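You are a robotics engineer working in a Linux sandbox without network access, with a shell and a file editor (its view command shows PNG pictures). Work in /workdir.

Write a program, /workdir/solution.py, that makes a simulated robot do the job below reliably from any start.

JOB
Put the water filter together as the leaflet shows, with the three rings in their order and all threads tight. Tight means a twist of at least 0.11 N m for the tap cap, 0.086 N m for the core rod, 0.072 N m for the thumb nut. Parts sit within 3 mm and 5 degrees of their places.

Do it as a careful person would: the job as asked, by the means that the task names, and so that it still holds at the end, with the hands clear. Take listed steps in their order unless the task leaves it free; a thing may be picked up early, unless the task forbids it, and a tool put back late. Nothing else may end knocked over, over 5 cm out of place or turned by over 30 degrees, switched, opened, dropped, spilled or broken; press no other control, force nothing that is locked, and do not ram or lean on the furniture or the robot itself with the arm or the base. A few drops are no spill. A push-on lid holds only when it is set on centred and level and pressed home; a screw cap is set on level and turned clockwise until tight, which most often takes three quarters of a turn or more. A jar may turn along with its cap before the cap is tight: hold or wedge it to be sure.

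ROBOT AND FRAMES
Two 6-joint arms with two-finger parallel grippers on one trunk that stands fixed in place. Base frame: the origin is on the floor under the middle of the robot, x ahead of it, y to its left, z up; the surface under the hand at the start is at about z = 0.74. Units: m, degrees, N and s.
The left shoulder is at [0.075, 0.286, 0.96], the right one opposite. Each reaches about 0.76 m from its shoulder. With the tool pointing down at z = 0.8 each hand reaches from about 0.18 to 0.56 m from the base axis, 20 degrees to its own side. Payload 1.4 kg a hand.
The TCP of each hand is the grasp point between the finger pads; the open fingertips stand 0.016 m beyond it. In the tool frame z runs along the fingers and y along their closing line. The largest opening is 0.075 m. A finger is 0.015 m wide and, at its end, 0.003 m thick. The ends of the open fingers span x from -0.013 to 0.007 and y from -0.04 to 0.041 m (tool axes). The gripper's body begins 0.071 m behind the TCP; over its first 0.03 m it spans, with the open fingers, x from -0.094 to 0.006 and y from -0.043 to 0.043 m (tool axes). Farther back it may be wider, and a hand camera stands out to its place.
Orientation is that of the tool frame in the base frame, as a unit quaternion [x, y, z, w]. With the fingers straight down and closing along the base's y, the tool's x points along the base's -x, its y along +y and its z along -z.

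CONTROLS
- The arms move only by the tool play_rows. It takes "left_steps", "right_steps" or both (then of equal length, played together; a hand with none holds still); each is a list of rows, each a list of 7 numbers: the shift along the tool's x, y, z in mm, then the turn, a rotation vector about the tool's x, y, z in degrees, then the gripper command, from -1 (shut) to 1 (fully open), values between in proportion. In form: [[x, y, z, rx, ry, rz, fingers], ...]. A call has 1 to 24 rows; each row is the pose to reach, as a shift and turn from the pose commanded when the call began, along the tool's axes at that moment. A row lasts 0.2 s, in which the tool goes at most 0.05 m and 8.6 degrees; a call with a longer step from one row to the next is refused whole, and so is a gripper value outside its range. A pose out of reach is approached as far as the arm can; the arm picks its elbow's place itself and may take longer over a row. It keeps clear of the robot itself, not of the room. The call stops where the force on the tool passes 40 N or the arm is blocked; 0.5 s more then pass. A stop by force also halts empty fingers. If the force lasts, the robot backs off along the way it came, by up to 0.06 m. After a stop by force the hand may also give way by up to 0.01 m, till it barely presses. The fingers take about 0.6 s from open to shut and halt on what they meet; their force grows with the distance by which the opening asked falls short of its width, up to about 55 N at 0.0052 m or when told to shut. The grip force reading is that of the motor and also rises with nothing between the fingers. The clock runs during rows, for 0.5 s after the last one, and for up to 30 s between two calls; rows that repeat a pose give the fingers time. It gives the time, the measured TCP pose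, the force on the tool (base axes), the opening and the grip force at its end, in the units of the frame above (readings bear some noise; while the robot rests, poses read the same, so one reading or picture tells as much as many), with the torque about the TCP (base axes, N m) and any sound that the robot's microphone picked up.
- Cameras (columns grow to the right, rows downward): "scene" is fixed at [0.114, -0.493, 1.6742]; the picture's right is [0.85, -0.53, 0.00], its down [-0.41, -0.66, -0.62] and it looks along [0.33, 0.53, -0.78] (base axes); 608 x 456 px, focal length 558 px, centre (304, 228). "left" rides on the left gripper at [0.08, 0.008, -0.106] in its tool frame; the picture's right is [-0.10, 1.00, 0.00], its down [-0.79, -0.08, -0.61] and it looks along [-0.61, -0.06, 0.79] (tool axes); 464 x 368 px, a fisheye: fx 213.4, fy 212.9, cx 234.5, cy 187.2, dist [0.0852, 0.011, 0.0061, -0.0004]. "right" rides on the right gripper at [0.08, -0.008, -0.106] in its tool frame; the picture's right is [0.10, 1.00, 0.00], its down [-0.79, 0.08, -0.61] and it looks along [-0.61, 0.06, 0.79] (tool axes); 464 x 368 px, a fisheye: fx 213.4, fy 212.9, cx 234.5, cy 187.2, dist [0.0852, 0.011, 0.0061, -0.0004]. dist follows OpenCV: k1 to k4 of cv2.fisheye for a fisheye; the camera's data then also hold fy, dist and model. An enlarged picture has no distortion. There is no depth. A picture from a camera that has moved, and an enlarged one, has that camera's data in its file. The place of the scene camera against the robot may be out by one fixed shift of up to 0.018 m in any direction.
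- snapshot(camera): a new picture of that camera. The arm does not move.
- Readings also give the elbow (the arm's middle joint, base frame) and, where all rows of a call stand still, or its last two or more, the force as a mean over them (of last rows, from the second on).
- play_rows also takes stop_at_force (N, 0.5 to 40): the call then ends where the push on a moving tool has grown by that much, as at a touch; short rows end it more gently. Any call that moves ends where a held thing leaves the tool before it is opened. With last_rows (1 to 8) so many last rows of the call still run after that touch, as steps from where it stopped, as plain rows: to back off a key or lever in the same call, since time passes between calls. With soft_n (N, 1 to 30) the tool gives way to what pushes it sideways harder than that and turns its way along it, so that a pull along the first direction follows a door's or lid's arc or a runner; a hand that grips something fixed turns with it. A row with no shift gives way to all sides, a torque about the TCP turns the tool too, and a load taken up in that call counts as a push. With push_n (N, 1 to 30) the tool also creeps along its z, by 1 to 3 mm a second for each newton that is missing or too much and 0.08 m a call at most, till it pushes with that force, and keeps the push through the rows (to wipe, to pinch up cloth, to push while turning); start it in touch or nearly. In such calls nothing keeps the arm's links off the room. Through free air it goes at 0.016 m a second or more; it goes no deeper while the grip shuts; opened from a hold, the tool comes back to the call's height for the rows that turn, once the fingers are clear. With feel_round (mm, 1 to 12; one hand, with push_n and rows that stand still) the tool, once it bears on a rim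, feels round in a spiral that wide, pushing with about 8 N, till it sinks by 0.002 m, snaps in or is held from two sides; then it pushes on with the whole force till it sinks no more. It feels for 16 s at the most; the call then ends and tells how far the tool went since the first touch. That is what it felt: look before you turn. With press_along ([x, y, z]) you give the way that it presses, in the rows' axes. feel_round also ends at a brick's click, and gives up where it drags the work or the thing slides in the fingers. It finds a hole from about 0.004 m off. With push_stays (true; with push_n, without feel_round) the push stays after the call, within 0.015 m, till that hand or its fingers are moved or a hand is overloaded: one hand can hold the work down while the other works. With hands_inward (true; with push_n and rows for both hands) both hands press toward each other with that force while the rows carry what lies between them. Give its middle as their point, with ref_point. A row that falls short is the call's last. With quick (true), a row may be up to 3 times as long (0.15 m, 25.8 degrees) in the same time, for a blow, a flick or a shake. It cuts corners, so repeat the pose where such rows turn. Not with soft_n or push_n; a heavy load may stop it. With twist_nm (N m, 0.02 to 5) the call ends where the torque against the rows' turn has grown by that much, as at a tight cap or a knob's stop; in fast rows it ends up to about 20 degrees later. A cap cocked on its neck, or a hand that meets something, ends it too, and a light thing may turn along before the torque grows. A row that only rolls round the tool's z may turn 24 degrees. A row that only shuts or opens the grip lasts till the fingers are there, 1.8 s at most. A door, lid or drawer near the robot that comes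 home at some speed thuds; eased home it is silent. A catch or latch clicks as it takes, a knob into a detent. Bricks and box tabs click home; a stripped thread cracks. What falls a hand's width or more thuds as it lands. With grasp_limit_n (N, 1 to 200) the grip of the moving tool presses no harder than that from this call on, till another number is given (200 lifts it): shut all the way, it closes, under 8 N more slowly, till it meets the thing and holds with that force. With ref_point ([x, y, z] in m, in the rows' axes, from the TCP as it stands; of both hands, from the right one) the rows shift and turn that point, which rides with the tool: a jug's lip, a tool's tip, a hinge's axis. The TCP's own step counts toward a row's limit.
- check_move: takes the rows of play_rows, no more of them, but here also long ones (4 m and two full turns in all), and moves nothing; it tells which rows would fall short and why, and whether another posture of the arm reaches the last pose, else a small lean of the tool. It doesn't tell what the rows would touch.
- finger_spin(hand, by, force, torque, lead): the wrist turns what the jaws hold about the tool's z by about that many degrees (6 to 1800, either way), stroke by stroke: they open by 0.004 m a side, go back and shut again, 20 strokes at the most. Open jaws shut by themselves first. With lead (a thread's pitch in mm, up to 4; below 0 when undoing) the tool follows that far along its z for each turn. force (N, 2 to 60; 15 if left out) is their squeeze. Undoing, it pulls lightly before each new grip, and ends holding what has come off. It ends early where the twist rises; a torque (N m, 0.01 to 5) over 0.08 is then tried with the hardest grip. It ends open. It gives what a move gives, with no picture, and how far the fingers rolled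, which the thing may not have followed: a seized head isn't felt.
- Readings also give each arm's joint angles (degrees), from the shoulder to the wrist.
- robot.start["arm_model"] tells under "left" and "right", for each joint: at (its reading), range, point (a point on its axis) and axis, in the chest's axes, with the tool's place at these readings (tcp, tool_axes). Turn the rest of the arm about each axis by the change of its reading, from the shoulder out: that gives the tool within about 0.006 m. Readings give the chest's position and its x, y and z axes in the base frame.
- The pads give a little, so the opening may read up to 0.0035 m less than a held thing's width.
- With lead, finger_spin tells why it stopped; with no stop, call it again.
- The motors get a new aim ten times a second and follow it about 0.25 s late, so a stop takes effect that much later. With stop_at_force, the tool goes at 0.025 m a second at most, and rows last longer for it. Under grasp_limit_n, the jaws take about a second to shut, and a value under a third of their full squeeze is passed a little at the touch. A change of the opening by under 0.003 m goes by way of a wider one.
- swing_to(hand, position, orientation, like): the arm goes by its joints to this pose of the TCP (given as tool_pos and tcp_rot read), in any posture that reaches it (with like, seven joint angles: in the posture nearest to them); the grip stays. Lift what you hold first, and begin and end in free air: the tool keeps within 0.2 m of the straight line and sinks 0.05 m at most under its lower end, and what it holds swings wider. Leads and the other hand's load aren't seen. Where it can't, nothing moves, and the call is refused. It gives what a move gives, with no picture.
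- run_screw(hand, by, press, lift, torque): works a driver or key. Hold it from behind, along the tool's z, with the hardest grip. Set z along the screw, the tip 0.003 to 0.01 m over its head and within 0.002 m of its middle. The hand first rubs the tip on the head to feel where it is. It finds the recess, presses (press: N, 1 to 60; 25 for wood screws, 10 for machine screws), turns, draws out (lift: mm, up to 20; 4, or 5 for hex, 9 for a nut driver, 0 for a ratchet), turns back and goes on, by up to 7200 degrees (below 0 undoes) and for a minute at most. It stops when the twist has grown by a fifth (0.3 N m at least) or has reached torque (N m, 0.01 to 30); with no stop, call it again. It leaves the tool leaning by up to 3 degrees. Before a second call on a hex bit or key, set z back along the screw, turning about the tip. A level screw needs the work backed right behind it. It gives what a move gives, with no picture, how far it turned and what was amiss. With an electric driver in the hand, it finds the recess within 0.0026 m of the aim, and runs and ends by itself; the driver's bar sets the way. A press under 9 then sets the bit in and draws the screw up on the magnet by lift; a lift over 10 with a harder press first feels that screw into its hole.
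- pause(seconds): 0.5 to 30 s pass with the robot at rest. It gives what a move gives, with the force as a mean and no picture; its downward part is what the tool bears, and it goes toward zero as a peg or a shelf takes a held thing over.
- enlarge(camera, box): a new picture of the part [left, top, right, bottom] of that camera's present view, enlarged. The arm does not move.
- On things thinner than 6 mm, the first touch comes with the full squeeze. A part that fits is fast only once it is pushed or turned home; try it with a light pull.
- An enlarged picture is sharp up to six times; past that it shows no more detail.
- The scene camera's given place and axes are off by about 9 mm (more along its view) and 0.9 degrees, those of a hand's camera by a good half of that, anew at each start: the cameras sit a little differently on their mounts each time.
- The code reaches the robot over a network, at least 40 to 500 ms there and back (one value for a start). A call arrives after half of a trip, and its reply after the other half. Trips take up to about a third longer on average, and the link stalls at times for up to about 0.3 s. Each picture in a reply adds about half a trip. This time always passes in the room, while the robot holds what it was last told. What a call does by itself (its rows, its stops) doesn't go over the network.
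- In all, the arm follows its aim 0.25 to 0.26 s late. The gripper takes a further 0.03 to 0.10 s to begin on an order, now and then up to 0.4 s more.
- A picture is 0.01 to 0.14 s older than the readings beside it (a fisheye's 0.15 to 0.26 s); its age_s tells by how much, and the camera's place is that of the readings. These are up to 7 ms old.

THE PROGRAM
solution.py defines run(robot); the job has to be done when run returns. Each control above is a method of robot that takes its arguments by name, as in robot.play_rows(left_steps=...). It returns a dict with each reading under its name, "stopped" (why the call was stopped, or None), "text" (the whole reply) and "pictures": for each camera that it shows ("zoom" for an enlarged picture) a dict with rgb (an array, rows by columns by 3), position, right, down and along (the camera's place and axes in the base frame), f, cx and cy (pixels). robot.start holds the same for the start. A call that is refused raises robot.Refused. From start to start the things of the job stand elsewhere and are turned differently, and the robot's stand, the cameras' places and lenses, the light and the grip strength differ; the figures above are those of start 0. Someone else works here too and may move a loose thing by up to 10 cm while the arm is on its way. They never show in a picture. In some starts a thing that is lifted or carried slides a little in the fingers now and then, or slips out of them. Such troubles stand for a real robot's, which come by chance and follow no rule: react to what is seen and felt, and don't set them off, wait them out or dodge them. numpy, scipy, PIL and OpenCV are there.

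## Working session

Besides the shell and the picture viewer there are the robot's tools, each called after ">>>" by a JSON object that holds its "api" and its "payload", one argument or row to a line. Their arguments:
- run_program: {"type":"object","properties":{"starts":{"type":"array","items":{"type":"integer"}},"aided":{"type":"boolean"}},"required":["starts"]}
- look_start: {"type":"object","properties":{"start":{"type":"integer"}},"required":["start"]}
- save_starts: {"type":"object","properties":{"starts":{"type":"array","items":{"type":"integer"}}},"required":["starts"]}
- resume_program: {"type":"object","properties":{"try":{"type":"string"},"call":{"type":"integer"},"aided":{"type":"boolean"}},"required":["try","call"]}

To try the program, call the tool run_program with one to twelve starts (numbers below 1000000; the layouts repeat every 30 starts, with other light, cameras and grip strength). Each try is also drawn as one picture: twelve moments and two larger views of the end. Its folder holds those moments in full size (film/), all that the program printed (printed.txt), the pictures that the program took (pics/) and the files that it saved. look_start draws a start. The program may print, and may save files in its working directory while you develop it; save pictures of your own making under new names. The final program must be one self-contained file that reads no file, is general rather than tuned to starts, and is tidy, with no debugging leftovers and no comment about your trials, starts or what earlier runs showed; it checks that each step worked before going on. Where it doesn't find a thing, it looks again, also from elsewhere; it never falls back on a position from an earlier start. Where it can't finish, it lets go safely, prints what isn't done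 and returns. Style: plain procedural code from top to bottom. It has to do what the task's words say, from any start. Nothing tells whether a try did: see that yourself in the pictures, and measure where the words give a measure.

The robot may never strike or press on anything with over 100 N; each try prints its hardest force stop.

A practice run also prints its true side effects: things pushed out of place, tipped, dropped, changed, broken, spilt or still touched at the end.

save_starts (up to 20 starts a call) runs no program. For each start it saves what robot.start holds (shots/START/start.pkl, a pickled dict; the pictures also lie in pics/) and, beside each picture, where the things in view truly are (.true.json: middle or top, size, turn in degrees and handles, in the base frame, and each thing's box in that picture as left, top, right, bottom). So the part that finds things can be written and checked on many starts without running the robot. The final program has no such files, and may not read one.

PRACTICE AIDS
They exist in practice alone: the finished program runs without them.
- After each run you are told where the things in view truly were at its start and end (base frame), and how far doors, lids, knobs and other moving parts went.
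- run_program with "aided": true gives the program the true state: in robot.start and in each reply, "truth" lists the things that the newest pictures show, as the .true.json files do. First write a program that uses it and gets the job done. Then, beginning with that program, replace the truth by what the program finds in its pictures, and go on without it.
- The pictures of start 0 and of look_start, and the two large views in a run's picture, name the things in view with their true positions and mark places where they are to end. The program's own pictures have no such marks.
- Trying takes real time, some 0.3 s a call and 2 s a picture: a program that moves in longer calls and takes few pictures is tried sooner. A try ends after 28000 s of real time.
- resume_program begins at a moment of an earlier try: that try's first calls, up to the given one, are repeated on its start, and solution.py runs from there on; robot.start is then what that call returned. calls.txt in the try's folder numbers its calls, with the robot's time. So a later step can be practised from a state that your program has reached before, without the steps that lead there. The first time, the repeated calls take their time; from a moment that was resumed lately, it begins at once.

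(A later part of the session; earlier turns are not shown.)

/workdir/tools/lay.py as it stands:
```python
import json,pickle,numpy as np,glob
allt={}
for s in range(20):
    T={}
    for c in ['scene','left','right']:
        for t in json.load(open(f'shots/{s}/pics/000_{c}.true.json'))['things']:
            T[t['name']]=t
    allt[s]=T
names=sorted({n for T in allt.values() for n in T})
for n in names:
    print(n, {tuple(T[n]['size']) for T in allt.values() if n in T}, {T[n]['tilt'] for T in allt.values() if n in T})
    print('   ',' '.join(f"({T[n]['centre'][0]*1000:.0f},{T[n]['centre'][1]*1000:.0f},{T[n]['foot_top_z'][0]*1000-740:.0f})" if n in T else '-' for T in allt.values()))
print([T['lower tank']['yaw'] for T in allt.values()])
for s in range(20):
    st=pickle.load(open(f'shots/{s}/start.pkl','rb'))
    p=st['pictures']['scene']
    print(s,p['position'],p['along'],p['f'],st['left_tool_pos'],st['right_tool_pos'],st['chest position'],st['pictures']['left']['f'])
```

```bash
cd /workdir && cat prog/50_motion* prog/60_survey*
```

```text
# ---------------------------------------------------------------- keeping clear

def hand_balls(gap):
    """Balls (x, y, z, radius) in the tool frame that fill the fingers, the gripper's body and its camera."""
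    balls = []
    for z in (14, 8, 1, -8, -18, -30, -43, -58):
        r, back = np.interp(-z, [-16, 17, 60], [1.5, 4, 13]), np.interp(-z, [-16, 33, 60], [-6, -47, -88])
        for x in np.linspace(7 - r, back + r, int((7 - back) / (2 * r + 3)) + 1):
            balls += [(x, side * (gap / 2 + r), z, r) for side in (-1, 1)]
    balls += [(x, y, -86, 18) for x in (-10, -44, -78) for y in (-28, 0, 28)]
    balls += [(-44, 0, -120, 36), (-44, 0, -175, 68), (20, 0, -114, 9), (40, 0, -114, 9), (60, 0, -114, 9)]
    return np.array(balls + [(88, 0, -116, 20)])


def part_balls(name, T):
    """Small balls over the outside of a part."""
    model = model_of(name)
    points = corners(model, 16)
    walls = [points * [1, 1, 0] + z * Z for z in np.arange(15, points[:, 2].max(), 15)]
    outer = np.hypot(points[:, 0], points[:, 1]) > radius(name) - 0.1
    points = np.unique(np.vstack([points] + [wall[outer] for wall in walls]).round(), axis=0)
    return np.c_[apply(T, points), np.ones(len(points))]


def gap_to(model, T, centres, radii):
    """For each ball, its distance from the model, taken as filled down to its underside; 40 at the most."""
    out = np.full(centres.shape[:-1], 40.0)
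    radii = np.broadcast_to(radii, out.shape)
    middle, size = extent(model)
    near = np.linalg.norm(centres - apply(T, middle), axis=-1) - radii < size + 40
    points = apply(inverse(T), centres[near])
    for name, at in model:
        s, p = np.array(SECTION[name], float), points - at
        r, z = np.hypot(p[:, :1], p[:, 1:2]), p[:, 2:]
        side = np.abs(r - (s[1:, 0] + s[:-1, 0]) / 2) - np.abs(np.diff(s[:, 0])) / 2
        above = np.maximum(z - np.maximum(s[1:, 1], s[:-1, 1]), -z)
        out[near] = np.minimum(out[near], np.hypot(np.maximum(side, 0), np.maximum(above, 0)).min(1) - radii[near])
    return out


def clearance(hand, q, gap, obstacles, load=None):
    """For each set of joint angles, how far the hand, the forearm and the load stay from everything."""
    balls = hand_balls(gap) if load is None else np.vstack([hand_balls(gap), part_balls(*load)])
    error = arms[hand]["error"]
    elbow, wrist, tool = (arm_base(hand, error) @ T for T in links(q + error[6:12]))
    centres = balls[:, :3] @ np.swapaxes(tool[..., :3, :3], -1, -2) + place(tool)[..., None, :]
    centres = np.concatenate([centres, np.linspace(place(elbow), place(wrist), 5, axis=-2)], -2)
    radii = np.r_[balls[:, 3], [40] * 5]
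    least = np.where(radii > 5, centres[..., 2] - radii - TABLE - 8, 40)
    trunk = apply(inverse(arm_base(hand, error)), centres) + place(arms[hand]["base"])
    least = np.minimum(least, np.linalg.norm(np.maximum(trunk[..., ::2] - PLATFORM, 0), axis=-1) - radii)
    other = HANDS[hand == "left"]
    least = np.minimum(least, np.linalg.norm(centres - apply(tool_at(other), -100 * Z), axis=-1) - radii - 130)
    for model, T in obstacles:
        least = np.minimum(least, gap_to(model, T, centres, radii))
    return least.min(-1)


# ---------------------------------------------------------------- moving

def note_joints(hand, T):
    arm = arms[hand]
    arm["q"] = solve_arm(inverse(arm["base"]) @ T)
    arm["links"] = np.clip(arm.get("links", arm["q"]), arm["q"] - PLAY, arm["q"] + PLAY)


def read_pose(reply, hand):
    return pose(Rotation.from_quat(reply[hand + "_tcp_rot"]).as_matrix(), 1000 * np.array(reply[hand + "_tool_pos"]))


def note_reply(reply):
    job["reply"] = {k: v for k, v in reply.items() if k != "pictures"}
    for hand in HANDS:
        note_joints(hand, read_pose(reply, hand))
        arms[hand]["gap"] = 1000 * reply[hand + "_finger_gap"]


def play(hand, aims, gaps=None, **options):
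    """Send joint aims and finger openings as rows; False if the robot stopped short."""
    arm = arms[hand]
    gaps = np.broadcast_to(arm["opening"] if gaps is None else gaps, len(aims))
    for first in range(0, len(aims), 24):
        chunk, openings = np.array(aims[first:first + 24]), gaps[first:first + 24]
        steps = inverse(links(arm["aim"])[2]) @ links(chunk)[2]
        rows = np.c_[place(steps), turn_of(steps), np.clip(2 * openings / WIDE_OPEN - 1, -1, 1)]
        reply = job["robot"].play_rows(**{hand + "_steps": rows.tolist()}, **options)
        note_reply(reply)
        arm["aim"], arm["opening"] = chunk[-1], openings[-1]
        for aim in chunk:
            arm["trail"] = np.clip(arm["trail"], aim - LAG, aim + LAG)
        if reply["stopped"] or "out of reach" in reply["text"] or "short" in reply["text"]:
            arm.update(aim=arm["q"], trail=arm["q"], adrift=True)
            return False
    return True


def wait(hand, rows, gap=None, **options):
    return play(hand, [arms[hand]["aim"]] * rows, gap, **options)


def paced(way, mm, degrees, ease=0):
    """Joint angles along the way, so far apart at the most, the first and last few of them closer."""
    fine = np.vstack([np.linspace(a, b, 30) for a, b in zip(way, way[1:])])
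    T = links(fine)[2]
    steps = inverse(T[:-1]) @ T[1:]
    size = np.maximum(np.linalg.norm(place(steps), axis=1) / mm, np.linalg.norm(turn_of(steps), axis=1) / degrees)
    gone = np.r_[0, np.cumsum(np.maximum(size, np.abs(np.diff(fine, axis=0)).max(1) / 1.5 / degrees) + 1e-9)]
    speed = np.convolve(np.ones(int(gone[-1]) + 1), np.ones(ease + 1))
    return np.array([np.interp(np.cumsum(speed) / speed.sum() * gone[-1], gone, joint) for joint in fine.T]).T


def find_way(hand, goal, gap):
    """Joint angles to go through, so that the hand and its load pass over everything."""
    arm, obstacles = arms[hand], others()
    start = arm["q"]
    ends = clearance(hand, np.array([start, goal]), gap, obstacles, arm["load"])
    ways = [[start, goal]]
    for level in TABLE + np.arange(100, 440, 55):
        up, over = (raised(hand, q, level) for q in (start, goal))
        ways += [[start, up, goal], [start, over, goal], [start, up, over, goal]]
    best = (-np.inf, None)
    for way in ways:
        q = paced(way, 12, 5)
        tips = place(tool_at(hand, np.vstack([start, q])))
        near_ends = [end - 2 + 0.15 * np.linalg.norm(tips[1:] - tips[k], axis=1) for end, k in zip(ends, (0, -1))]
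        spare = (clearance(hand, q, gap, obstacles, arm["load"]) - np.minimum(np.minimum(*near_ends), 28)).min()
        if spare >= 0:
            return way[1:]
        best = max(best, (spare, way), key=lambda pair: pair[0])
    log("   tight way", best[0], ends)  #DEV
    if best[0] < -12:
        raise RuntimeError("the hand has no clear way")
    return best[1][1:]


def raised(hand, q, level):
    """Joint angles with the tool lifted to that level, and drawn in or leant as far as the reach demands."""
    T = tool_at(hand, q)
    inward = unit((place(arms[hand]["base"]) - place(T)) * [1, 1, 0])
    options = joints_for(hand, shift(max(level - T[2, 3], 0) * Z + np.outer(np.arange(0, 300, 15), inward)) @ T)
    return np.clip(options[np.argmax(options[:, 2] > min(q[2], 40) - 1)], LOWEST + 1, HIGHEST - 1)


def travel(hand, T, gap=None):
    """Go to a tool pose through free air."""
    arm = arms[hand]
    gap = arm["opening"] if gap is None else gap
    goal = np.clip(joints_for(hand, T), LOWEST, HIGHEST)
    way = [arm["aim"]] + find_way(hand, goal, max(gap, arm["gap"]))
    aims = paced(way, *((45, 10) if arm["load"] else (65, 15)), ease=2)
    if not play(hand, [*aims, goal], gap, quick=True):
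        raise RuntimeError("the hand was stopped on its way")
    if arm.pop("adrift", False):
        aim = arm["base"] @ links(goal)[2]
        note_reply(job["robot"].swing_to(hand=hand, position=(place(aim) / 1000).tolist(),
                                         orientation=Rotation.from_matrix(aim[:3, :3]).as_quat().tolist(),
                                         like=job["reply"][hand + "_joint angles"]))


def between(start, end, mm=5.0, degrees=4.0):
    """Poses in even steps from start to end, with the fingertips on a straight line."""
    start, end = start @ shift(TIP), end @ shift(TIP)
    move, spin = place(end) - place(start), turn_of(inverse(start) @ end)
    count = int(max(np.linalg.norm(move) / mm, np.linalg.norm(spin) / degrees)) + 1
    share = np.arange(1, count + 1)[:, None] / count
    return shift(share * move) @ start @ turn(share * spin) @ shift(-TIP)


def aims_for(hand, poses, press=0.0):
    """Aims that lead the soft joints through these poses, pressing down with so many newtons."""
    arm = arms[hand]
    path = joints_for(hand, np.array(poses))
    lead = [(arm["aim"] - arm["trail"]) / LAG]
    for step in np.diff([arm["links"], *path], axis=0):
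        lead.append(np.clip(0.7 * lead[-1] + step / 0.1, -1, 1))
    heights = (tool_at(hand, path[:, None] + np.eye(7, 6)) @ shift(TIP))[..., 2, 3]
    push = np.reshape(press, (-1, 1)) * (heights[:, 6:] - heights[:, :6]) / STIFFNESS
    return np.clip(path + arm["droop"] + (LAG + PLAY) * np.array(lead[1:]) + push, LOWEST - 1, HIGHEST + 1)


def slide(hand, poses, gaps=None, press=0.0):
    if not play(hand, aims_for(hand, poses, press), gaps, quick=True):
        raise RuntimeError("the hand was stopped")


def creep(hand, goal, tolerance, tries=4):
    """Bring the tool to a pose near by, in free air, until the readings show it there."""
    arm = arms[hand]
    for left in range(tries, -1, -1):
        arm["droop"] = 0.4 * arm["droop"] + 0.6 * (arm["trail"] - arm["q"])
        miss = apply(tool_at(hand), TIP) - apply(goal, TIP)
        trace = [*trace, miss] if left < tries else [miss]  #DEV
        if left == 0 or np.linalg.norm(miss * [1, 1, 0.5]) < tolerance:
            log("     creep", *trace)  #DEV
            return
        slide(hand, between(tool_at(hand), goal, 10))


# ---------------------------------------------------------------- looking

def look(hand, points=None, box=None):
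    """A picture from this hand at rest: the whole, or enlarged around these points or to this box."""
    arm = arms[hand]
    size = np.array(arm["lens"]["mask"].shape[::-1])
    if points is not None:
        uv = np.clip(project(dict(arm["lens"], pose=camera_at(hand)), points), 0, size)
        half = np.clip(np.ptp(uv, axis=0).max() / 2, 35, 130)
        middle = np.clip((uv.min(0) + uv.max(0)) / 2, half, size - half)
        box = np.r_[middle - half, middle + half]
    for _ in range(3):
        if box is None:
            view = as_view(job["robot"].snapshot(camera=hand)["pictures"][hand])
        else:
            view = as_view(job["robot"].enlarge(camera=hand, box=[int(edge) for edge in box])["pictures"]["zoom"])
        before = tool_at(hand, arm["q"])
        note_joints(hand, view["pose"] @ inverse(arm["given mount"]))
        if np.linalg.norm(place(tool_at(hand, arm["q"])) - place(before)) < 0.8:
            break
        log("     still moving", place(tool_at(hand, arm["q"])) - place(before))  #DEV
    view.update(hand=hand, q=arm["links"], pose=camera_at(hand), rgb=cv2.transform(view["rgb"], arm["balance"]))
    view["mask"] = hand_mask(view, arm["gap"])
    return view


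def around(name, T, margin):
    """Points that enclose a part with some room to spare."""
    points = corners(model_of(name))
    return apply(T, points + margin * unit(points - points.mean(0)))


def find_fingers(hand):
    """Find where the camera truly sits on the hand, from a picture of the open fingers."""
    arm = arms[hand]
    points, tangents = [], []
    for side in (-1, 1):
        line = (FINGER + arm["gap"] / 2 * Y) * [1, side, 1]
        for a, b, count in zip(line[1:], line[2:], (20, 2, 8, 30)):
            points.append(np.linspace(a, b, count + 2)[1:-1])
            tangents.append(np.tile(unit(b - a), (count, 1)))
    model = np.array([np.vstack(points), np.vstack(tangents)])
    view = look(hand, apply(tool_at(hand), model[0] * [1, 1.3, 1]))
    view.update(pose=arm["given mount"], mask=0 * view["mask"])
    T = search(view, model, np.eye(4), 16, np.arange(-28, 29, 4))
    T, score, _ = fit([view], model, T, (10, 0.01, 0.01), (3, 2, 1.5))
    log("  fingers", hand, place(T), round(score, 2))  #DEV
    if score > 0.5:
        arm["mount"] = inverse(T) @ arm["given mount"]
    return score > 0.5


def balance_colours(hand):
    """Take the colour cast out of this hand's pictures, so that its own fingers look neutral."""
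    view = look(hand)
    own = cv2.erode(view["mask"], np.ones((15, 15)))[:260] > 0
    colour = view["rgb"][:260][own].mean(0)
    arms[hand]["balance"] = np.diag(colour.mean() / colour)


def stance(hand, x, y, z, yaw, pitch):
    """A tool pose for the right hand, or its mirror image for the left; pitch leans the fingers outward."""
    side = 1 if hand == "right" else -1
    return shift([x, side * y, TABLE + z]) @ about(Z, side * yaw) @ about(Y, 180 - pitch)


def rest(hand):
    """Take this hand out of the other one's way."""
    T = stance(hand, *VIEWPOINTS[-1])
    if np.linalg.norm(place(tool_at(hand)) - place(T)) > 40:
        travel(hand, T)


def set_up(robot):
    job.clear()
    job.update(robot=robot, fitted=[])
    forget_sightings()
    chest = pose(np.array(robot.start["chest axes"]).T, 1000 * np.array(robot.start["chest position"]))
    for hand, side in zip(HANDS, (1, -1)):
        lens = as_view(robot.start["pictures"][hand])
        mount = inverse(read_pose(robot.start, hand)) @ lens["pose"]
        arms[hand] = {"base": chest @ shift([60, 300 * side, 0]), "error": np.zeros(15), "lens": lens,
                      "given mount": mount, "mount": mount, "balance": np.eye(3), "opening": WIDE_OPEN,
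                      "load": None, "droop": 0}
    note_reply(robot.start)
    for arm in arms.values():
        arm.update(aim=arm["q"], trail=arm["q"])


def look_round(hand):
    """Pictures of the table from all this hand's viewpoints."""
    views = []
    for viewpoint in VIEWPOINTS:
        travel(hand, stance(hand, *viewpoint), WIDE_OPEN)
        views += [look(hand), look(hand, box=(132, 20, 332, 220))]
    return views


def survey():
    """Look over the table with both hands."""
    views = []
    first, second = sorted(HANDS, key=lambda hand: abs(tool_at(hand)[1, 3]))
    rest(second)
    for hand in (first, second):
        for viewpoint in VIEWPOINTS:
            travel(hand, stance(hand, *viewpoint), WIDE_OPEN)
            if find_fingers(hand):
                break
        else:
            raise RuntimeError("a hand camera does not show its fingers")
        balance_colours(hand)
        views += look_round(hand)
    keep("survey", views)  #DEV
    map_table(views)
    map_ground(views)
```

```bash
cd /workdir && cat prog/70_handle* prog/80_fit*
```

```text
# ---------------------------------------------------------------- choosing grips

def grip(name, pitch, side=1):
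    """The tool's pose on a part, in the part's frame. The upper tank is taken by its wall, on either side."""
    at = side * 63.8 * (name == "upper tank") * Y + PART[name]["tips"] * Z
    return shift(at) @ about(Y, 180 - pitch) @ shift(-TIP)


def height(name):
    return corners(model_of(name))[:, 2].max()


def hover(name):
    """How far the hand rises from a part to be clear above it."""
    return max(35, height(name) - PART[name]["tips"] + 15)


def merit(hand, poses, rise, gap, obstacles, load=None):
    """How good each tool pose is, from there up by rise: 2 at best, below 0 where it is out of reach or collides."""
    q = joints_for(hand, np.array([shift(z * Z) @ poses for z in (0, rise / 2, rise)]))
    room = joint_room(q).min(0)
    clear = np.full(room.shape, -10.0)
    if (room > 2).any():
        clear[room > 2] = clearance(hand, q[:, room > 2], gap, obstacles, load).min(0)
    wrist = (q[0, ..., 4] / 90) ** 2 + (q[0, ..., 5] / 120) ** 2
    value = np.minimum(room / 15, 1) * 0.6 + np.minimum(clear / 8, 1) + 0.4 - 0.2 * wrist
    return np.where((room > 2) & (clear > 1), value, -10)


def pick_merit(hand, name, T, grips, gap):
    """The merit of each grip, from each side, on a part that stands there; the fingers shun the trays' rims."""
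    poses = T @ about(Z, YAWS) @ grips[:, None]
    value = merit(hand, poses, hover(name), gap, others(name) + [(model_of(name), T)] * (name == "tank"))
    if PART[name]["tips"] < 12:
        tips = np.array([place(poses @ shift(TIP + [x, y, 0])) for x in (-8, 8) for y in (-gap / 2 - 2, gap / 2 + 2)])
        value = np.where(value > 0, value * np.clip(np.abs(ground(tips) + 2).min(0) / 12, 0.1, 1), value)
    return value


def fit_merit(hand, name, grips):
    """The merit of each grip, from each side, for putting the part in its place on the tank."""
    part = PART[name]
    poses = shift(apply(things["tank"]["pose"], seat_of(name))) @ about(Z, YAWS) @ grips[:, None]
    rise = max(part["meets"][0] + 14 - part["seat"], hover(name))
    return merit(hand, shift(6 * Z) @ poses, rise - 6, part["width"] + 12, others(name))


def choose_grip(name, goal_merit):
    """The merit, hand, opening and grip that are best both for taking the part and for where it is to go."""
    best = (-np.inf,)
    for hand in HANDS:
        for side in (-1, 1) if name == "upper tank" else (1,):
            grips = grip(name, PITCHES, side)
            ahead = goal_merit(hand, name, grips).max(1) - ((PITCHES - 21) / 35) ** 2
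            for spare in (11, 19):
                gap = PART[name]["width"] + spare
                T = shift(place(things[name]["pose"]))
                value = pick_merit(hand, name, T, grips, gap) + ahead[:, None] + spare / 50
                i, k = np.unravel_index(value.argmax(), value.shape)
                if value[i, k] > best[0]:
                    best = value[i, k], hand, gap, about(Z, YAWS[k]) @ grips[i]
                    note = (PITCHES[i], YAWS[k], side, ahead[i])  #DEV
    log("  grip", name, *best[:3], "pitch, yaw, side, ahead", *note)  #DEV
    return best


# ---------------------------------------------------------------- taking and setting down

def sight(hand, name):
    """Look closely at a loose part; its pose, or None if it is not where it was."""
    T, model, covers = things[name]["pose"], model_of(name), others(name)
    view = look(hand, around(name, T, 16))
    T, score, cov = fit([view], model, search(view, model, T, 12, (-6, 0, 6), covers), (4, 1, 3), covers=covers)
    share, _ = colour_share(view, name, T, covers)
    log("  sight", name, place(T) - place(things[name]["pose"]), turn_to_upright(T), score, share)  #DEV
    keep("sight " + name, [view], T=T)  #DEV
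    if score < 0.3 or share < 0.5:
        return None
    if np.linalg.norm(place(T) - place(things[name]["pose"])) > 8:
        things[name]["mark"] = None
    note_sighting(view, name, T, cov)
    calibrate()
    return camera_at(hand, view["q"]) @ inverse(view["pose"]) @ T


def shut(hand, name, force):
    """Close the fingers; whether they hold something as wide as this part."""
    wait(hand, 1, 0, grasp_limit_n=force)
    log("  shut", name, arms[hand]["gap"], job["reply"][hand + "_gripper_force"], truly(name))  #DEV
    return holds(hand, name)


def holds(hand, name):
    return max(PART[name]["width"] - 4.5, 0.3) < arms[hand]["gap"] < PART[name]["width"] + 2


def rise(hand, mm):
    T = tool_at(hand)
    slide(hand, between(T, shift(mm * Z) @ T, 14))


def take(name, hand, gap, held):
    """Take hold of a part with this grip."""
    rest(HANDS[hand == "left"])
    up = shift(hover(name) * Z)
    travel(hand, up @ shift(place(things[name]["pose"])) @ held, gap)
    T = sight(hand, name)
    if T is None:
        raise RuntimeError("the " + name + " is not where it was")
    goal = shift(place(T)) @ held
    above = shift((height(name) - PART[name]["tips"] + 6) * Z) @ goal
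    creep(hand, above, 3.0, 3)
    creep(hand, goal, 1.5, 3)
    if not shut(hand, name, PART[name].get("force", 20)):
        let_go(hand, name, gap)
        raise RuntimeError("the fingers missed the " + name)
    load = inverse(tool_at(hand)) @ shift(place(T)) @ about(Z, heading(T[:3, 0]))
    load[1, 3] = inverse(held)[1, 3]
    arms[hand]["load"] = (name, load)
    things[name].update(state="held", mark=None)


def let_go(hand, name, gap):
    """Ease the arm, open the fingers and lift them clear."""
    arm = arms[hand]
    play(hand, [arm["q"]] * 3, [arm["opening"], arm["opening"], gap])
    arm.update(load=None, droop=0)
    rise(hand, hover(name))


def held_pose(hand):
    return tool_at(hand) @ arms[hand]["load"][1]


def carry_tank(site):
    """Lift the tank a little by its column and set it down at the site."""
    T, best = things["tank"]["pose"], (0,)
    spin = heading(site[:3, 0]) - heading(T[:3, 0])
    for hand in HANDS:
        grips = grip("tank", PITCHES)
        here = pick_merit(hand, "tank", shift(place(T)), grips, 34)
        there = pick_merit(hand, "tank", shift(place(site)) @ about(Z, spin), grips, 34)
        i, k = np.unravel_index((here + there).argmax(), here.shape)
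        if here[i, k] + there[i, k] > best[0]:
            best = here[i, k] + there[i, k], hand, 34, about(Z, YAWS[k]) @ grips[i]
            log("  tank grip", *best[:3], PITCHES[i], YAWS[k])  #DEV
    if best[0] <= 0:
        raise RuntimeError("the tank is out of reach")
    hand = best[1]
    take("tank", *best[1:])
    start, end, up = tool_at(hand), site @ inverse(arms[hand]["load"][1]), shift(12 * Z)
    slide(hand, between(start, up @ start, 3.1), press=-TANK_WEIGHT * np.linspace(0.25, 1, 4))
    log("  lifted", place(tool_at(hand)) - place(start), truly("tank"))  #DEV
    slide(hand, between(up @ start, up @ end, 14, 6), press=-TANK_WEIGHT)
    log("  over", place(tool_at(hand)) - place(end), truly("tank"))  #DEV
    slide(hand, between(up @ end, end, 1.6), press=TANK_WEIGHT * np.linspace(-1, 0.2, 8))
    log("  down", place(tool_at(hand)) - place(end), truly("tank"))  #DEV
    T = held_pose(hand)
    things["tank"].update(pose=shift([*place(T)[:2], TABLE]) @ about(Z, heading(T[:3, 0])), state="loose")
    let_go(hand, "tank", 34)
    if sight(hand, "tank") is None:
        raise RuntimeError("the tank is not where it was set down")


def free_spot(name, hand, keep_out):
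    """The handiest place on bare table for this hand to set a part down."""
    grid = table_grid(10)
    room = ground(grid) + 15
    for model, T in others(name) + keep_out:
        for piece, at in model:
            tall = max(z for _, z in SECTION[piece])
            room = np.minimum(room, np.linalg.norm((grid - apply(T, at))[..., :2], axis=2) - radius(piece) - tall / 3)
    reach = np.linalg.norm((grid - place(arms[hand]["base"]))[..., :2], axis=2)
    cost = (np.linalg.norm(grid - place(things[name]["pose"]), axis=2) / 4 + np.maximum(np.abs(reach - 370) - 70, 0)
            + 3 * np.maximum(280 - grid[..., 0], 0) + 20 * np.maximum(radius(name) + 35 - room, 0))
    return shift([*grid.reshape(-1, 3)[cost.argmin(), :2], TABLE])


def set_down(hand, name, spot):
    """Stand the held part on the table."""
    held, gap = upright_hold(hand, spot), PART[name]["width"] + 14
    rise(hand, 25)
    goal = spot @ about(Z, YAWS[pick_merit(hand, name, spot, held[None], gap)[0].argmax()]) @ held
    travel(hand, shift(22 * Z) @ goal)
    creep(hand, shift(10 * Z) @ goal, 3, 1)
    slide(hand, between(shift(10 * Z) @ goal, shift(-3 * Z) @ goal, 4))
    things[name].update(pose=shift([*place(held_pose(hand))[:2], TABLE]), state="loose")
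    let_go(hand, name, gap)
    if sight(hand, name) is None:
        raise RuntimeError("the " + name + " does not stand where it was set down")


def park(name, keep_out):
    """Move a part to a free place that is easy to reach."""
    places = {hand: free_spot(name, hand, keep_out) for hand in HANDS}
    gap = PART[name]["width"] + 14
    value, hand, *how = choose_grip(name, lambda hand, _, grips: pick_merit(hand, name, places[hand], grips, gap))
    if value < 0:
        raise RuntimeError("the " + name + " is out of reach")
    log("  park", name, hand, place(places[hand]))  #DEV
    take(name, hand, *how)
    set_down(hand, name, places[hand])


def tank_way(site):
    """The room that the tank needs on its way to the site."""
    return [(model_of("tank"), T) for T in between(things["tank"]["pose"], site, 15, 8)]


def in_the_way(site):
    """The loose parts that have to make room before the tank can go to the site."""
    found = []
    for name, thing in things.items():
        spare = [np.linalg.norm((place(thing["pose"]) - apply(T, at))[:2]) - radius(piece) - radius(name)
                 for model, T in tank_way(site) for piece, at in model]
        if name != "tank" and (min(spare) < 18 or spare[-1] < 35):
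            found.append(name)
    return found


def choose_site():
    """Where the tank is best worked on: on bare table near both arms, with its tap towards the right one."""
    grid = table_grid(10)
    far = np.max([np.linalg.norm((grid - place(arm["base"]))[..., :2], axis=2) for arm in arms.values()], 0)
    cost = (np.maximum(far, 420) + 3 * np.maximum(100 - ground(grid), 0) + 20 * np.maximum(85 - ground(grid), 0)
            + 2 * np.maximum(340 - grid[..., 0], 0)).ravel()
    sites = []
    for k in np.argsort(cost)[:30]:
        at = np.r_[grid.reshape(-1, 3)[k, :2], TABLE]
        site = shift(at) @ about(Z, heading(place(arms["right"]["base"]) - at))
        sites.append((cost[k] + 25 * len(in_the_way(site)), site))
    return min(sites, key=lambda pair: pair[0])[1]


def hemmed_in(site):
    """The loose parts that would be hard to take with the tank at the site."""
    start, things["tank"]["pose"] = things["tank"]["pose"], site
    near = [name for name, thing in things.items() if 0 < np.linalg.norm(place(thing["pose"]) - place(site)) < 200]
    found = [name for name in near if choose_grip(name, fit_merit)[0] < 3.3]
    things["tank"]["pose"] = start
    return found


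def place_tank():
    """Bring the tank to where both hands can reach its top."""
    site = choose_site()
    log("site", place(site), in_the_way(site))  #DEV
    for name in dict.fromkeys(in_the_way(site) + hemmed_in(site)):
        park(name, tank_way(site))
    carry_tank(site)


# ---------------------------------------------------------------- fitting

def line_up(hand, name):
    """Look at the held part and at its place together; the tank's pose as this hand sees it."""
    arm, part = arms[hand], PART[name]
    tank, T = things["tank"]["pose"], held_pose(hand)
    close = around(name, T, 8)
    views = [look(hand), look(hand, np.vstack([close, close - 25 * Z]))]
    model = model_of(name)
    T = search(views[1], model, T, 6)
    T, held_score, cov = fit(views[1:], model, T, (1.5, 3, 0.01))
    covers = [(model, T)] + others("tank")
    tank = fit(views[:1], model_of("tank"), tank, (5, 1, 3), (3, 2), covers)[0]
    tank, score, cov2 = fit(views, model_of("tank"), tank, (5, 1, 3), (3, 2, 1.2, 0.8), covers)
    log("  line up", name, "in hand", (place(T) - place(held_pose(hand))), turn_to_upright(T), held_score, "tank", place(tank) - place(things["tank"]["pose"]), turn_to_upright(tank), score)  #DEV
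    log("     seen in tank", place(inverse(tank) @ T), truly(name))  #DEV
    keep("line " + name, views, T=T, tank=tank)  #DEV
    arm["load"] = (name, inverse(tool_at(hand)) @ T)
    return tank


def upright_hold(hand, tank):
    """The tool's pose, turned no more than it takes, that stands the held part at the origin parallel to the tank."""
    T = held_pose(hand)
    return turn(np.degrees(np.cross(T[:3, 2], tank[:3, 2]))) @ shift(-place(T)) @ tool_at(hand)


def insert(hand, name):
    """Carry the held part to the tank and lower it into its place, or onto its thread."""
    part = PART[name]
    held = upright_hold(hand, np.eye(4))
    rise(hand, 25)
    held = about(Z, YAWS[fit_merit(hand, name, held[None])[0].argmax()]) @ held
    axis = seat_of(name) * [1, 1, 0]
    travel(hand, shift(apply(things["tank"]["pose"], axis + (part["meets"][0] + 16) * Z)) @ held)
    tank = line_up(hand, name)
    at = lambda z: shift(apply(tank, axis + z * Z)) @ held
    held = upright_hold(hand, tank)
    creep(hand, at(part["meets"][0] + 5), 2, 2)
    tank = line_up(hand, name)
    held = upright_hold(hand, tank)
    level = lambda: place(inverse(tank) @ held_pose(hand))[2]
    bottom = part["seat"] + (THREAD[name][1] * THREAD[name][2] / 360 if name in THREAD else 0)
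    for meets, end in zip(part["meets"], [z + 4 for z in part["meets"][1:]] + [bottom - 1]):
        creep(hand, at(meets + 4), 1.2, 4)
        inside = max(meets - 8, end)
        slide(hand, between(at(meets + 4), at(inside), 3))
        log("  entered", place(inverse(tank) @ held_pose(hand)), truly(name))  #DEV
        if level() < inside + 4 and end < inside:
            slide(hand, between(at(inside), at(end), 6))
            log("  lowered", place(inverse(tank) @ held_pose(hand)), truly(name))  #DEV
        for wide in (2, 3.5, 5):
            if level() < end + 3.5:
                break
            angles, z = np.arange(16) * 67, level()
            circle = about(Z, angles)[:, :3, 0] * wide * np.sin(np.linspace(0.4, np.pi, 16))[:, None]
            slide(hand, shift(circle) @ at(z - 2), press=1.0)
            if level() < z - 2:
                slide(hand, between(at(level()), at(end), 6))
            log("  wiggled", wide, place(inverse(tank) @ held_pose(hand)), truly(name))  #DEV
        if level() > end + 5:
            keep("stuck " + name, [look(hand), look(hand, around(name, held_pose(hand), 20))])  #DEV
            raise RuntimeError("the " + name + " does not go into its place")
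    slide(hand, [at(bottom - 1)] * 2, press=2)
    log("  pressed", place(inverse(tank) @ held_pose(hand)), truly(name))  #DEV
    job["seen"] = tank  #DEV
    keep("in " + name)  #DEV
    return tank


def see_tank(hand, covers=()):
    """The tank's pose as this hand sees it."""
    view = look(hand)
    tank, score, cov = fit([view], model_of("tank"), things["tank"]["pose"], (10, 1, 8), covers=[*covers, *others("tank")])
    log("  see tank", place(tank) - place(things["tank"]["pose"]), turn_to_upright(tank), heading(tank[:3, 0]), score)  #DEV
    things["tank"].update(pose=shift([*place(tank)[:2], TABLE]) @ about(Z, heading(tank[:3, 0])), mark=None)
    return tank


def stroke_ends(hand, name, T):
    """How far the hand can turn clockwise and anticlockwise round the part that it holds with this pose."""
    centre = shift(apply(things["tank"]["pose"], seat_of(name)))
    free = merit(hand, centre @ about(Z, YAWS) @ inverse(centre) @ T, 0, PART[name]["width"] + 12, others(name)) > 0.9
    ends = []
    for way in (-1, 1):
        run = np.cumprod([*free[len(YAWS) // 2 + way::way], 0])
        ends.append(10 * way * min(run.sum(), 9))
    return ends


def screw(hand, name, tank):
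    """Turn the held part clockwise, stroke by stroke, until it is tight."""
    arm, part = arms[hand], PART[name]
    tight, pitch, length = THREAD[name]
    held = upright_hold(hand, tank)
    low, high = stroke_ends(hand, name, tool_at(hand))
    centre, angle, turned, stops = place(held_pose(hand)), 0, 0, 0
    log("  strokes", low, high)  #DEV
    at = lambda angles: shift(centre) @ about(Z, angles) @ held
    while stops < 2:
        if turned > length + 1500:
            raise RuntimeError("the " + name + " does not get tight")
        if angle < low + 15:
            play(hand, [arm["q"]], part["width"] + 12)
            slide(hand, at(np.linspace(angle, high, int((high - angle) / 20) + 2)[1:]))
            tank = see_tank(hand, [(model_of(name), shift(centre))])
            centre, angle = apply(tank, seat_of(name) + max(length - turned, 0) / 360 * pitch * Z), high
            creep(hand, at(high), 2, 3)
            if not shut(hand, name, 30):
                raise RuntimeError("the " + name + " has left its thread")
        near = length - turned < 75
        end = max(low, angle - (40 if near else length - turned - 60))
        angles = np.linspace(angle, end, int((angle - end) / (4 if near else 16)) + 2)[1:]
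        poses = shift(np.outer(angles - angle, Z) * pitch / 360) @ at(angles)
        options = {"twist_nm": tight + 0.05} if near else {"quick": True}
        ran = play(hand, aims_for(hand, poses, 2 if turned < 100 else 0.5), **options)
        now = heading((tool_at(hand) @ inverse(held))[:3, 0])
        turned, angle = turned + angle - now, now
        stops = 0 if ran else stops + 1
        log("  stroke", turned, ran, job["reply"][hand + "_ft_torque"], place(tool_at(hand) @ inverse(held)) - centre, truly(name))  #DEV
        keep("stroke " + name)  #DEV


def put_on(name):
    """Take a part and fit it."""
    value, hand, gap, held = choose_grip(name, fit_merit)
    if value < 2.5:
        park(name, [])
        value, hand, gap, held = choose_grip(name, fit_merit)
    take(name, hand, gap, held)
    tank = insert(hand, name)
    if name in THREAD:
        screw(hand, name, tank)
    job["fitted"].append(name)
    del things[name]
    let_go(hand, name, PART[name]["width"] + 12)
    tank = see_tank(hand)
    keep("done " + name, [look(hand), look(hand, around(name, tank @ shift(seat_of(name)), 20))], tank=tank)  #DEV
    log("DONE", truly(name))  #DEV
```

```bash
cd /workdir && cat prog/90_dev.py exp/full1.py tools/build.py tools/dev.py tools/tail.sh; ls runs tools exp; python tools/lay.py | head -50
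```

```text
import pickle, sys, time, traceback, base64, zlib
np.set_printoptions(precision=1, suppress=True, linewidth=200)
NM={'tap plunger':'plunger','tap cap':'cap','thumb nut':'nut','core rod':'rod','mineral ring':'red ring','sand ring':'yellow ring','carbon ring':'black ring','gasket':'gasket','end plate':'plate','ceramic sleeve':'sleeve','filter deck':'deck','filter lid':'lid','upper tank':'upper tank','lower tank':'tank'}
DEV={'n':0,'truth':{},'f':None,'t':0,'k':0}
def true_pose(t):
    p=np.array(t['centre'])*1000;p[2]=t['foot_top_z'][0]*1000
    if t['name']=='lower tank':return shift(p)@about(Z,t['yaw']-90)@shift(-23*X)
    return shift(p)
def truly(n):
    t=DEV['truth'].get(n)
    if not t:return ''
    k=DEV['truth']['tank']
    return f"TRUE {n} {place(true_pose(t))} in tank {place(inverse(true_pose(k))@true_pose(t))} yaw {t['yaw']} tilt {t['tilt']} tankyaw {k['yaw']}"
def log(*a):
    print(f"[{DEV['n']} {DEV['t']:.0f}]",*[round(float(x),2) if isinstance(x,(float,np.floating)) else x for x in a],file=DEV['f'],flush=True)
def state():
    return dict(job={k:v for k,v in job.items() if k!='robot'},arms={h:dict(a,lens=dict(a['lens'],rgb=None)) for h,a in arms.items()},things=things,truth=DEV['truth'],n=DEV['n'])
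def keep(tag,views=(),**more):
    pickle.dump(dict(state(),views=[dict({k:x for k,x in v.items() if k not in('soft',)},rgb=cv2.imencode('.png',v['rgb'])[1],mask=cv2.imencode('.png',v['mask'])[1]) for v in views],**more),open(f"k{DEV['n']:04d}_{tag.replace(' ','_')}.pkl",'wb'))
class Spy:
    def __init__(s,r):s.r=r;s.start=r.start;s.Refused=r.Refused;s.see(r.start)
    def see(s,r):
        for t in r.get('truth',[]):
            if t['name'] in NM:DEV['truth'][NM[t['name']]]=t
        DEV['t']=r.get('time',DEV['t'])
    def __getattr__(s,name):
        def f(**kw):
            r=getattr(s.r,name)(**kw);DEV['n']+=1;s.see(r)
            ex=[l for l in r['text'].split('\n') if not l.startswith(('left_','right_','time','chest','taken','left joints','right joints')) and 'times; it' not in l]
            if (ex or r['stopped']) and name!='check_move':log('  ##',name,r['stopped'],ex)
            return r
        return f
def run(robot):
    DEV['f']=open('out.txt','w');t0=time.time();robot=Spy(robot)
    try:
        if STATE:
            st=min(pickle.loads(zlib.decompress(base64.b64decode(STATE))),key=lambda d:sum(np.linalg.norm(np.subtract(d['job']['reply'][h+'_tool_pos'],robot.start[h+'_tool_pos'])) for h in HANDS));job.update(st['job'],robot=robot);arms.update(st['arms']);things.update(st['things']);DEV['n']=st['n'];DEV['truth']={**st['truth'],**DEV['truth']}
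        experiment(robot)
    except Exception:
        log(traceback.format_exc());keep('crash')
    log('real',time.time()-t0,'cpu',time.process_time())
def experiment(robot):
    if not job:
        set_up(robot);survey();keep('mapped')
        log([(n,place(things[n]['pose'])-place(true_pose(DEV['truth'][n])) if n in things else 'MISSING') for n in PART])
        place_tank();keep('carried');log(truly('tank'))
    for name in list(PART)[1+len(job['fitted']):]:
        put_on(name)
    for h in HANDS:rest(h)
# build.py EXP.py [state.pkl ...] -> dev solution.py (state chosen by tool position) ; build.py final -> clean solution.py
import sys,glob,pickle,zlib,base64
src=''.join(open(f).read() for f in sorted(glob.glob('/workdir/prog/[0-8]*.py')))
if sys.argv[1]=='final':
    src=''.join(l for l in src.splitlines(True) if not l.rstrip().endswith('#DEV'))
else:
    st='';ds=[]
    for f in sys.argv[2:]:
        d=pickle.load(open(f,'rb'));d.pop('views',None);ds.append(d);print(f,'resume at call',d['n'])
    if ds:st=base64.b64encode(zlib.compress(pickle.dumps(ds))).decode()
    src=src.replace('def run(robot):','def run_job(robot):')+open('/workdir/prog/90_dev.py').read()+f'STATE={st!r}\n'+open(sys.argv[1]).read()
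compile(src,'s','exec');open('/workdir/solution.py','w').write(src);print(len(src.splitlines()),'lines')
# offline helpers: loads prog/*.py into one namespace
import os
os.environ['OMP_NUM_THREADS']=os.environ['OPENBLAS_NUM_THREADS']='1'
import glob,pickle,json,sys,time
from PIL import Image
for f in sorted(glob.glob('/workdir/prog/[0-8]*.py')):exec(compile(open(f).read(),f,'exec'))
np.set_printoptions(precision=2,suppress=True,linewidth=200)
def log(*a):print(*a)
def show(*a,**k):pass
NM={'tap plunger':'plunger','tap cap':'cap','thumb nut':'nut','core rod':'rod','mineral ring':'red ring','sand ring':'yellow ring','carbon ring':'black ring','gasket':'gasket','end plate':'plate','ceramic sleeve':'sleeve','filter deck':'deck','filter lid':'lid','upper tank':'upper tank','lower tank':'tank'}
def true_pose(t):
    p=np.array(t['centre'])*1000;p[2]=t['foot_top_z'][0]*1000
    if t['name']=='lower tank':return shift(p)@about(Z,t['yaw']-90)@shift(-23*X)
    return shift(p)
def mont(ims,cols,fn='/workdir/tmp/m.png'):
    h=max(i.shape[0] for i in ims);w=max(i.shape[1] for i in ims);M=np.zeros((h*((len(ims)+cols-1)//cols),w*cols,3),np.uint8)
    for k,i in enumerate(ims):M[k//cols*h:k//cols*h+i.shape[0],k%cols*w:k%cols*w+i.shape[1]]=i
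    Image.fromarray(M).save(fn)
def overlay(view,items,sc=1):
    im=cv2.resize(view['rgb'],None,fx=sc,fy=sc,interpolation=cv2.INTER_CUBIC)
    for m,T in items:
        for u in model_edges(view,m,T,spacing=6/sc)[1]:cv2.circle(im,tuple(np.rint(((u+.5)*sc-.5)*16).astype(int)),12,(0,255,0),-1,cv2.LINE_AA,4)
    return im
def load_old(run):
    L=pickle.load(open(run+'/log.pkl','rb'));fs=[f for f in sorted(glob.glob(run+'/pics/*.png')) if '/000_' not in f]
    T={};out=[];k=0
    for l in L:
        for x in l[2].get('truth',[]):
            if x['name'] in NM:T.setdefault(NM[x['name']],true_pose(x))
        if 'left_tool_pos' in l[2]:last=l[2]
        if l[3]:
            pic=dict(list(l[3].values())[0]);pic['rgb']=np.array(Image.open(fs[k]).convert('RGB'));v=as_view(pic);v.update(tag=l[5],cam=l[1]['camera'],file=fs[k],read=last);out.append(v);k+=1
    return out,T
def restore(fn):
    d=pickle.load(open(sorted(glob.glob(fn))[-1],'rb'))
    for a,k in((job,'job'),(arms,'arms'),(things,'things')):a.clear();a.update(d[k])
    for v in d['views']:
        v['rgb']=cv2.imdecode(v['rgb'],-1);v['mask']=cv2.imdecode(v['mask'],-1)
    return d
#!/bin/bash
# tail.sh RUN N : last N useful lines
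grep -vE "candidate|still moving|^  File|^    |Traceback|torque grew" runs/$1/out.txt | sed -E 's/TRUE [a-z ]+\[[^]]*\] in tank/T/; s/ +/ /g; s/\[ /[/g; s/ \]/]/g' | tail -$2 | cut -c1-${3:-170}
exp:
creep1.py
full1.py
mech1.py
screw1.py
screw2.py
screw3.py
screw4.py
survey.py

runs:
002_start0
003_start0
004_start0
004_start11
004_start5
004_start7
005_start11
005_start7
006_start12
006_start14
006_start19
006_start2
006_start3
006_start6
007_start0
007_start7
008_start1
008_start12
008_start15
008_start2
008_start4
008_start5
009_start12
009_start13
009_start17
010_start12
011_start12
012_start12
013_start12
014_start12
014_start7
015_start1
015_start10
015_start13
015_start18
015_start2
015_start9

tools:
build.py
bundle.py
cal0.py
cal1.py
cal2.py
cal3.py
cal4.py
cal5.py
cal6.py
col.py
dev.py
fing.py
k2.py
kin.py
lay.py
leaf.py
lib0.py
lib1.py
mont.py
stiff.py
t_map.py
t_map2.py
t_plan.py
tail.sh
carbon ring {(0.044, 0.044, 0.02)} {0}
    (661,-212,0) (512,-455,0) (605,-366,0) (341,-184,4) (335,-170,4) (248,-40,0) (319,-64,0) (700,-299,0) (650,-291,0) (636,-376,0) (288,-228,4) (328,-114,4) (271,-116,4) (553,-82,0) (476,-177,4) (419,-230,4) (309,-253,0) (357,-251,4) (285,-223,4) (278,-330,0)
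ceramic sleeve {(0.056, 0.056, 0.065)} {0}
    (475,-130,4) (263,-16,0) (598,-61,4) (637,-275,0) (504,-270,4) (250,39,0) (427,-164,4) (366,-38,0) (525,-180,4) (532,-268,4) (667,-247,0) (592,-293,0) (521,-372,0) (415,-188,4) (632,-262,0) (406,-348,4) (454,-109,4) (306,-120,0) (505,-232,4) (475,-80,4)
core rod {(0.016, 0.016, 0.086)} {0}
    (485,-283,4) (485,-333,4) (585,-233,4) (535,-283,4) (485,-333,4) (485,-333,4) (535,-333,4) (585,-333,4) (535,-333,4) (535,-433,4) (483,-314,4) (485,-283,4) (485,-283,4) (535,-333,4) (535,-333,4) (485,-383,4) (588,-279,4) (535,-383,4) (483,-381,4) (485,-233,4)
end plate {(0.056, 0.056, 0.009)} {0}
    (329,396,4) (282,290,4) (399,444,4) (355,398,4) (341,288,4) (305,325,4) (293,331,4) (426,315,4) (404,316,4) (329,257,4) (287,378,4) (248,54,0) (262,348,4) (327,286,4) (387,363,4) (287,237,4) (426,358,4) (332,292,4) (287,228,4) (286,460,4)
filter deck {(0.139, 0.139, 0.022)} {0, 1}
    (310,217,4) (310,167,4) (430,270,4) (360,217,4) (310,167,4) (297,189,4) (343,162,4) (410,167,4) (370,164,4) (358,60,4) (303,170,4) (306,288,4) (310,217,4) (372,164,4) (360,167,4) (310,117,4) (400,208,4) (363,117,4) (291,90,3) (292,269,4)
filter lid {(0.134, 0.134, 0.037)} {0, 1}
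    (460,217,4) (460,167,4) (580,262,4) (510,217,4) (460,167,4) (460,167,4) (493,163,4) (560,167,4) (520,163,4) (508,59,4) (453,162,4) (460,217,4) (460,217,4) (522,166,4) (510,167,4) (476,100,4) (550,211,4) (513,113,4) (449,114,4) (442,266,4)
gasket {(0.056, 0.056, 0.009)} {0}
    (353,-129,4) (217,-402,0) (529,-241,4) (332,-392,0) (412,-348,4) (328,-336,4) (686,-251,0) (383,-307,4) (388,-465,0) (353,-520,0) (351,-462,0) (241,-31,0) (327,-293,4) (413,-437,0) (339,-270,4) (240,-81,0) (379,-397,0) (443,-353,4) (538,-517,0) (667,-151,0)
green tray {(0.32, 0.31, 0.012)} {0}
    (385,295,0) (385,245,0) (509,344,0) (435,295,0) (385,245,0) (385,245,0) (417,240,0) (485,245,0) (446,242,0) (433,138,0) (382,244,0) (385,295,0) (385,295,0) (446,243,0) (435,245,0) (385,195,0) (473,288,0) (440,193,0) (370,188,0) (368,346,0)
grey tray {(0.25, 0.3, 0.012)} {0}
    (385,-205,0) (385,-255,0) - (435,-205,0) (385,-255,0) (385,-255,0) (435,-255,0) (485,-255,0) (435,-255,0) (435,-355,0) (384,-235,0) (385,-205,0) (385,-205,0) (435,-255,0) (435,-255,0) (385,-305,0) (488,-202,0) (435,-305,0) (385,-301,0) (385,-155,0)
lower tank {(0.144, 0.19, 0.167)} {0}
    (445,21,0) (443,-14,0) (484,64,0) (483,30,0) (427,-28,0) (455,-29,0) (513,-31,0) (533,-28,0) (479,-29,0) (480,-133,0) (377,-15,0) (417,29,0) (472,38,0) (383,-22,0) (487,-21,0) (464,-78,0) (525,30,0) (498,-78,0) (413,-80,0) (448,80,0)
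mineral ring {(0.044, 0.044, 0.02)} {0}
    (267,-161,4) (333,-260,4) (361,-60,4) (258,-263,0) (341,-455,0) (574,-349,0) (555,-157,4) (473,-255,4) (314,-1,0) (342,-427,4) (451,-229,4) (426,-163,4) (419,-267,4) (331,-233,4) (299,-10,0) (212,-233,0) (342,-37,0) (545,-473,0) (369,-222,4) (389,-201,4)
sand ring {(0.044, 0.044, 0.02)} {0}
    (404,-273,4) (337,-192,4) (448,-151,4) (303,-5,0) (435,-175,4) (442,-432,0) (318,-317,4) (355,-453,0) (377,-334,4) (583,-505,0) (596,-390,0) (385,-245,4) (275,57,0) (633,-434,0) (475,-471,0) (403,-524,0) (384,-200,4) (532,-212,4) (481,-319,4) (302,-220,4)
tap cap {(0.032, 0.032, 0.027)} {0}
    (322,-415,0) (389,-455,0) (673,-336,0) (592,-416,0) (233,-85,0) (486,-257,4) (436,-488,0) (562,-160,4) (333,-215,4) (346,-94,0) (449,-390,0) (415,-398,0) (484,-210,4) (537,-450,0) (326,-482,0) (660,-344,0) (599,-213,4) (254,-253,0) (435,-406,4) (246,45,0)
tap plunger {(0.012, 0.012, 0.036)} {0}
    (310,-71,0) (361,-118,0) (351,140,0) (448,-307,4) (210,-174,0) (247,-169,4) (274,-200,0) (399,-208,4) (476,-140,4) (378,-360,4) (244,28,0) (315,-430,0) (220,55,0) (534,-278,4) (271,-163,0) (313,-267,4) (373,29,0) (375,-191,4) (228,-92,0) (422,-20,0)
thumb nut {(0.03, 0.03, 0.02)} {0}
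    (213,11,0) (277,-321,4) (337,41,0) (481,-163,4) (530,-439,0) (252,-436,0) (449,-335,4) (482,-359,4) (539,-417,0) (404,-250,4) (262,-396,0) (492,-142,4) (562,-254,0) (477,-272,4) (544,-226,4) (565,-501,0) (664,-386,0) (463,-482,0) (266,-373,4) (497,-344,0)
upper tank {(0.13, 0.13, 0.118)} {0}
    (460,373,4) (472,321,4) (544,422,4) (510,373,4) (460,323,4) (461,323,4) (491,319,4) (572,318,4) (522,319,4) (509,215,4) (461,318,4) (460,373,4) (460,373,4) (520,322,4) (510,323,4) (460,273,4) (546,367,4) (518,269,4) (441,270,4) (445,422,4)
[-97.0, -90.0, -92.0, -93.0, -95.0, 84.0, -93.0, -98.0, -97.0, -91.0, -91.0, -89.0, -94.0, 92.0, -91.0, -92.0, -90.0, -94.0, -90.0, -87.0]
0 [ 0.114  -0.493   1.6742] [ 0.3319  0.5292 -0.7809] 558.3 [0.2652, 0.0685, 1.0044] [0.2513, -0.4774, 0.9806] [0.0, 0.0, 0.9601] 213.4
1 [-0.2789  0.6552  1.8544] [ 0.4125 -0.5147 -0.7516] 626.4 [0.2747, 0.005, 0.9835] [0.2817, -0.2751, 1.0066] [0.0, 0.0, 0.96] 213.4
2 [-0.1197 -1.6656  2.2622] [ 0.2748  0.7478 -0.6044] 626.4 [0.2758, 0.4427, 1.0042] [0.2481, -0.4803, 0.9795] [0.0, 0.0001, 0.96] 213.4
3 [0.0936 0.2182 1.8094] [ 0.3199 -0.1929 -0.9276] 564.6 [0.2594, 0.0818, 1.005] [0.316, -0.2365, 0.9814] [-0.0, 0.0001, 0.9599] 213.4
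4 [ 0.2172 -0.8405  1.3674] [ 0.2095  0.7694 -0.6034] 509.8 [0.2705, 0.0402, 0.9819] [0.325, -0.2212, 0.9813] [-0.0001, 0.0, 0.9602] 213.4
5 [ 0.0386 -0.8342  1.2522] [ 0.3329  0.8143 -0.4754] 515.0 [0.264, 0.0661, 0.9831] [0.3363, -0.2051, 0.9826] [0.0001, 0.0, 0.9599] 213.4
6 [-0.1635 -0.8569  1.7156] [ 0.4367  0.5914 -0.6779] 626.4 [0.3178, 0.1098, 0.9819] [0.3292, -0.2171, 0.9815] [-0.0, 0.0, 0.96] 213.4
7 [0.011  0.3739 1.6162] [ 0.5577 -0.4306 -0.7096] 605.5 [0.2903, 0.4181, 0.9791] [0.3211, -0.2283, 1.0131] [0.0, -0.0001, 0.96] 213.4
8 [ 0.131  -0.8354  1.9068] [ 0.2428  0.5646 -0.7888] 574.8 [0.2955, 0.4033, 0.9797] [0.2929, -0.2633, 0.9813] [0.0001, -0.0001, 0.9599] 213.4
9 [-0.0796 -1.3684  1.9354] [ 0.323   0.7029 -0.6337] 626.4 [0.2739, 0.0116, 0.9822] [0.2969, -0.2977, 1.0214] [0.0001, -0.0, 0.9601] 213.4
10 [ 0.1415 -0.2474  1.8107] [ 0.1947  0.1389 -0.971 ] 402.4 [0.2725, 0.0264, 0.9825] [0.3527, -0.2681, 0.9817] [-0.0001, 0.0, 0.96] 213.4
11 [ 0.0073 -0.7995  1.2029] [ 0.3824  0.8251 -0.4159] 534.8 [0.2563, 0.0913, 1.0128] [0.3055, -0.1255, 0.9816] [-0.0001, -0.0001, 0.9601] 213.4
12 [0.1928 0.2336 1.8117] [ 0.1371 -0.1886 -0.9724] 456.2 [0.2667, 0.0615, 1.0125] [0.2933, -0.1595, 1.0111] [-0.0, 0.0001, 0.9601] 213.4
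13 [0.1904 0.1204 1.8343] [ 0.1909 -0.1663 -0.9674] 517.3 [0.2635, 0.0689, 0.9826] [0.2251, -0.5003, 1.0075] [-0.0001, 0.0, 0.9598] 213.4
14 [0.116  0.1848 1.7883] [ 0.2763 -0.1851 -0.9431] 566.6 [0.2843, 0.4244, 0.9782] [0.3279, -0.2186, 0.9815] [0.0001, 0.0001, 0.9599] 213.4
15 [ 0.0445 -1.4359  1.9129] [ 0.183   0.7676 -0.6142] 626.4 [0.269, 0.0529, 0.9817] [0.3273, -0.219, 0.9814] [-0.0, -0.0001, 0.9598] 213.4
16 [ 0.12   -1.3386  1.9269] [ 0.2138  0.7549 -0.62  ] 626.4 [0.2882, 0.4262, 0.9776] [0.3272, -0.2193, 0.9812] [-0.0, -0.0, 0.9599] 213.4
```

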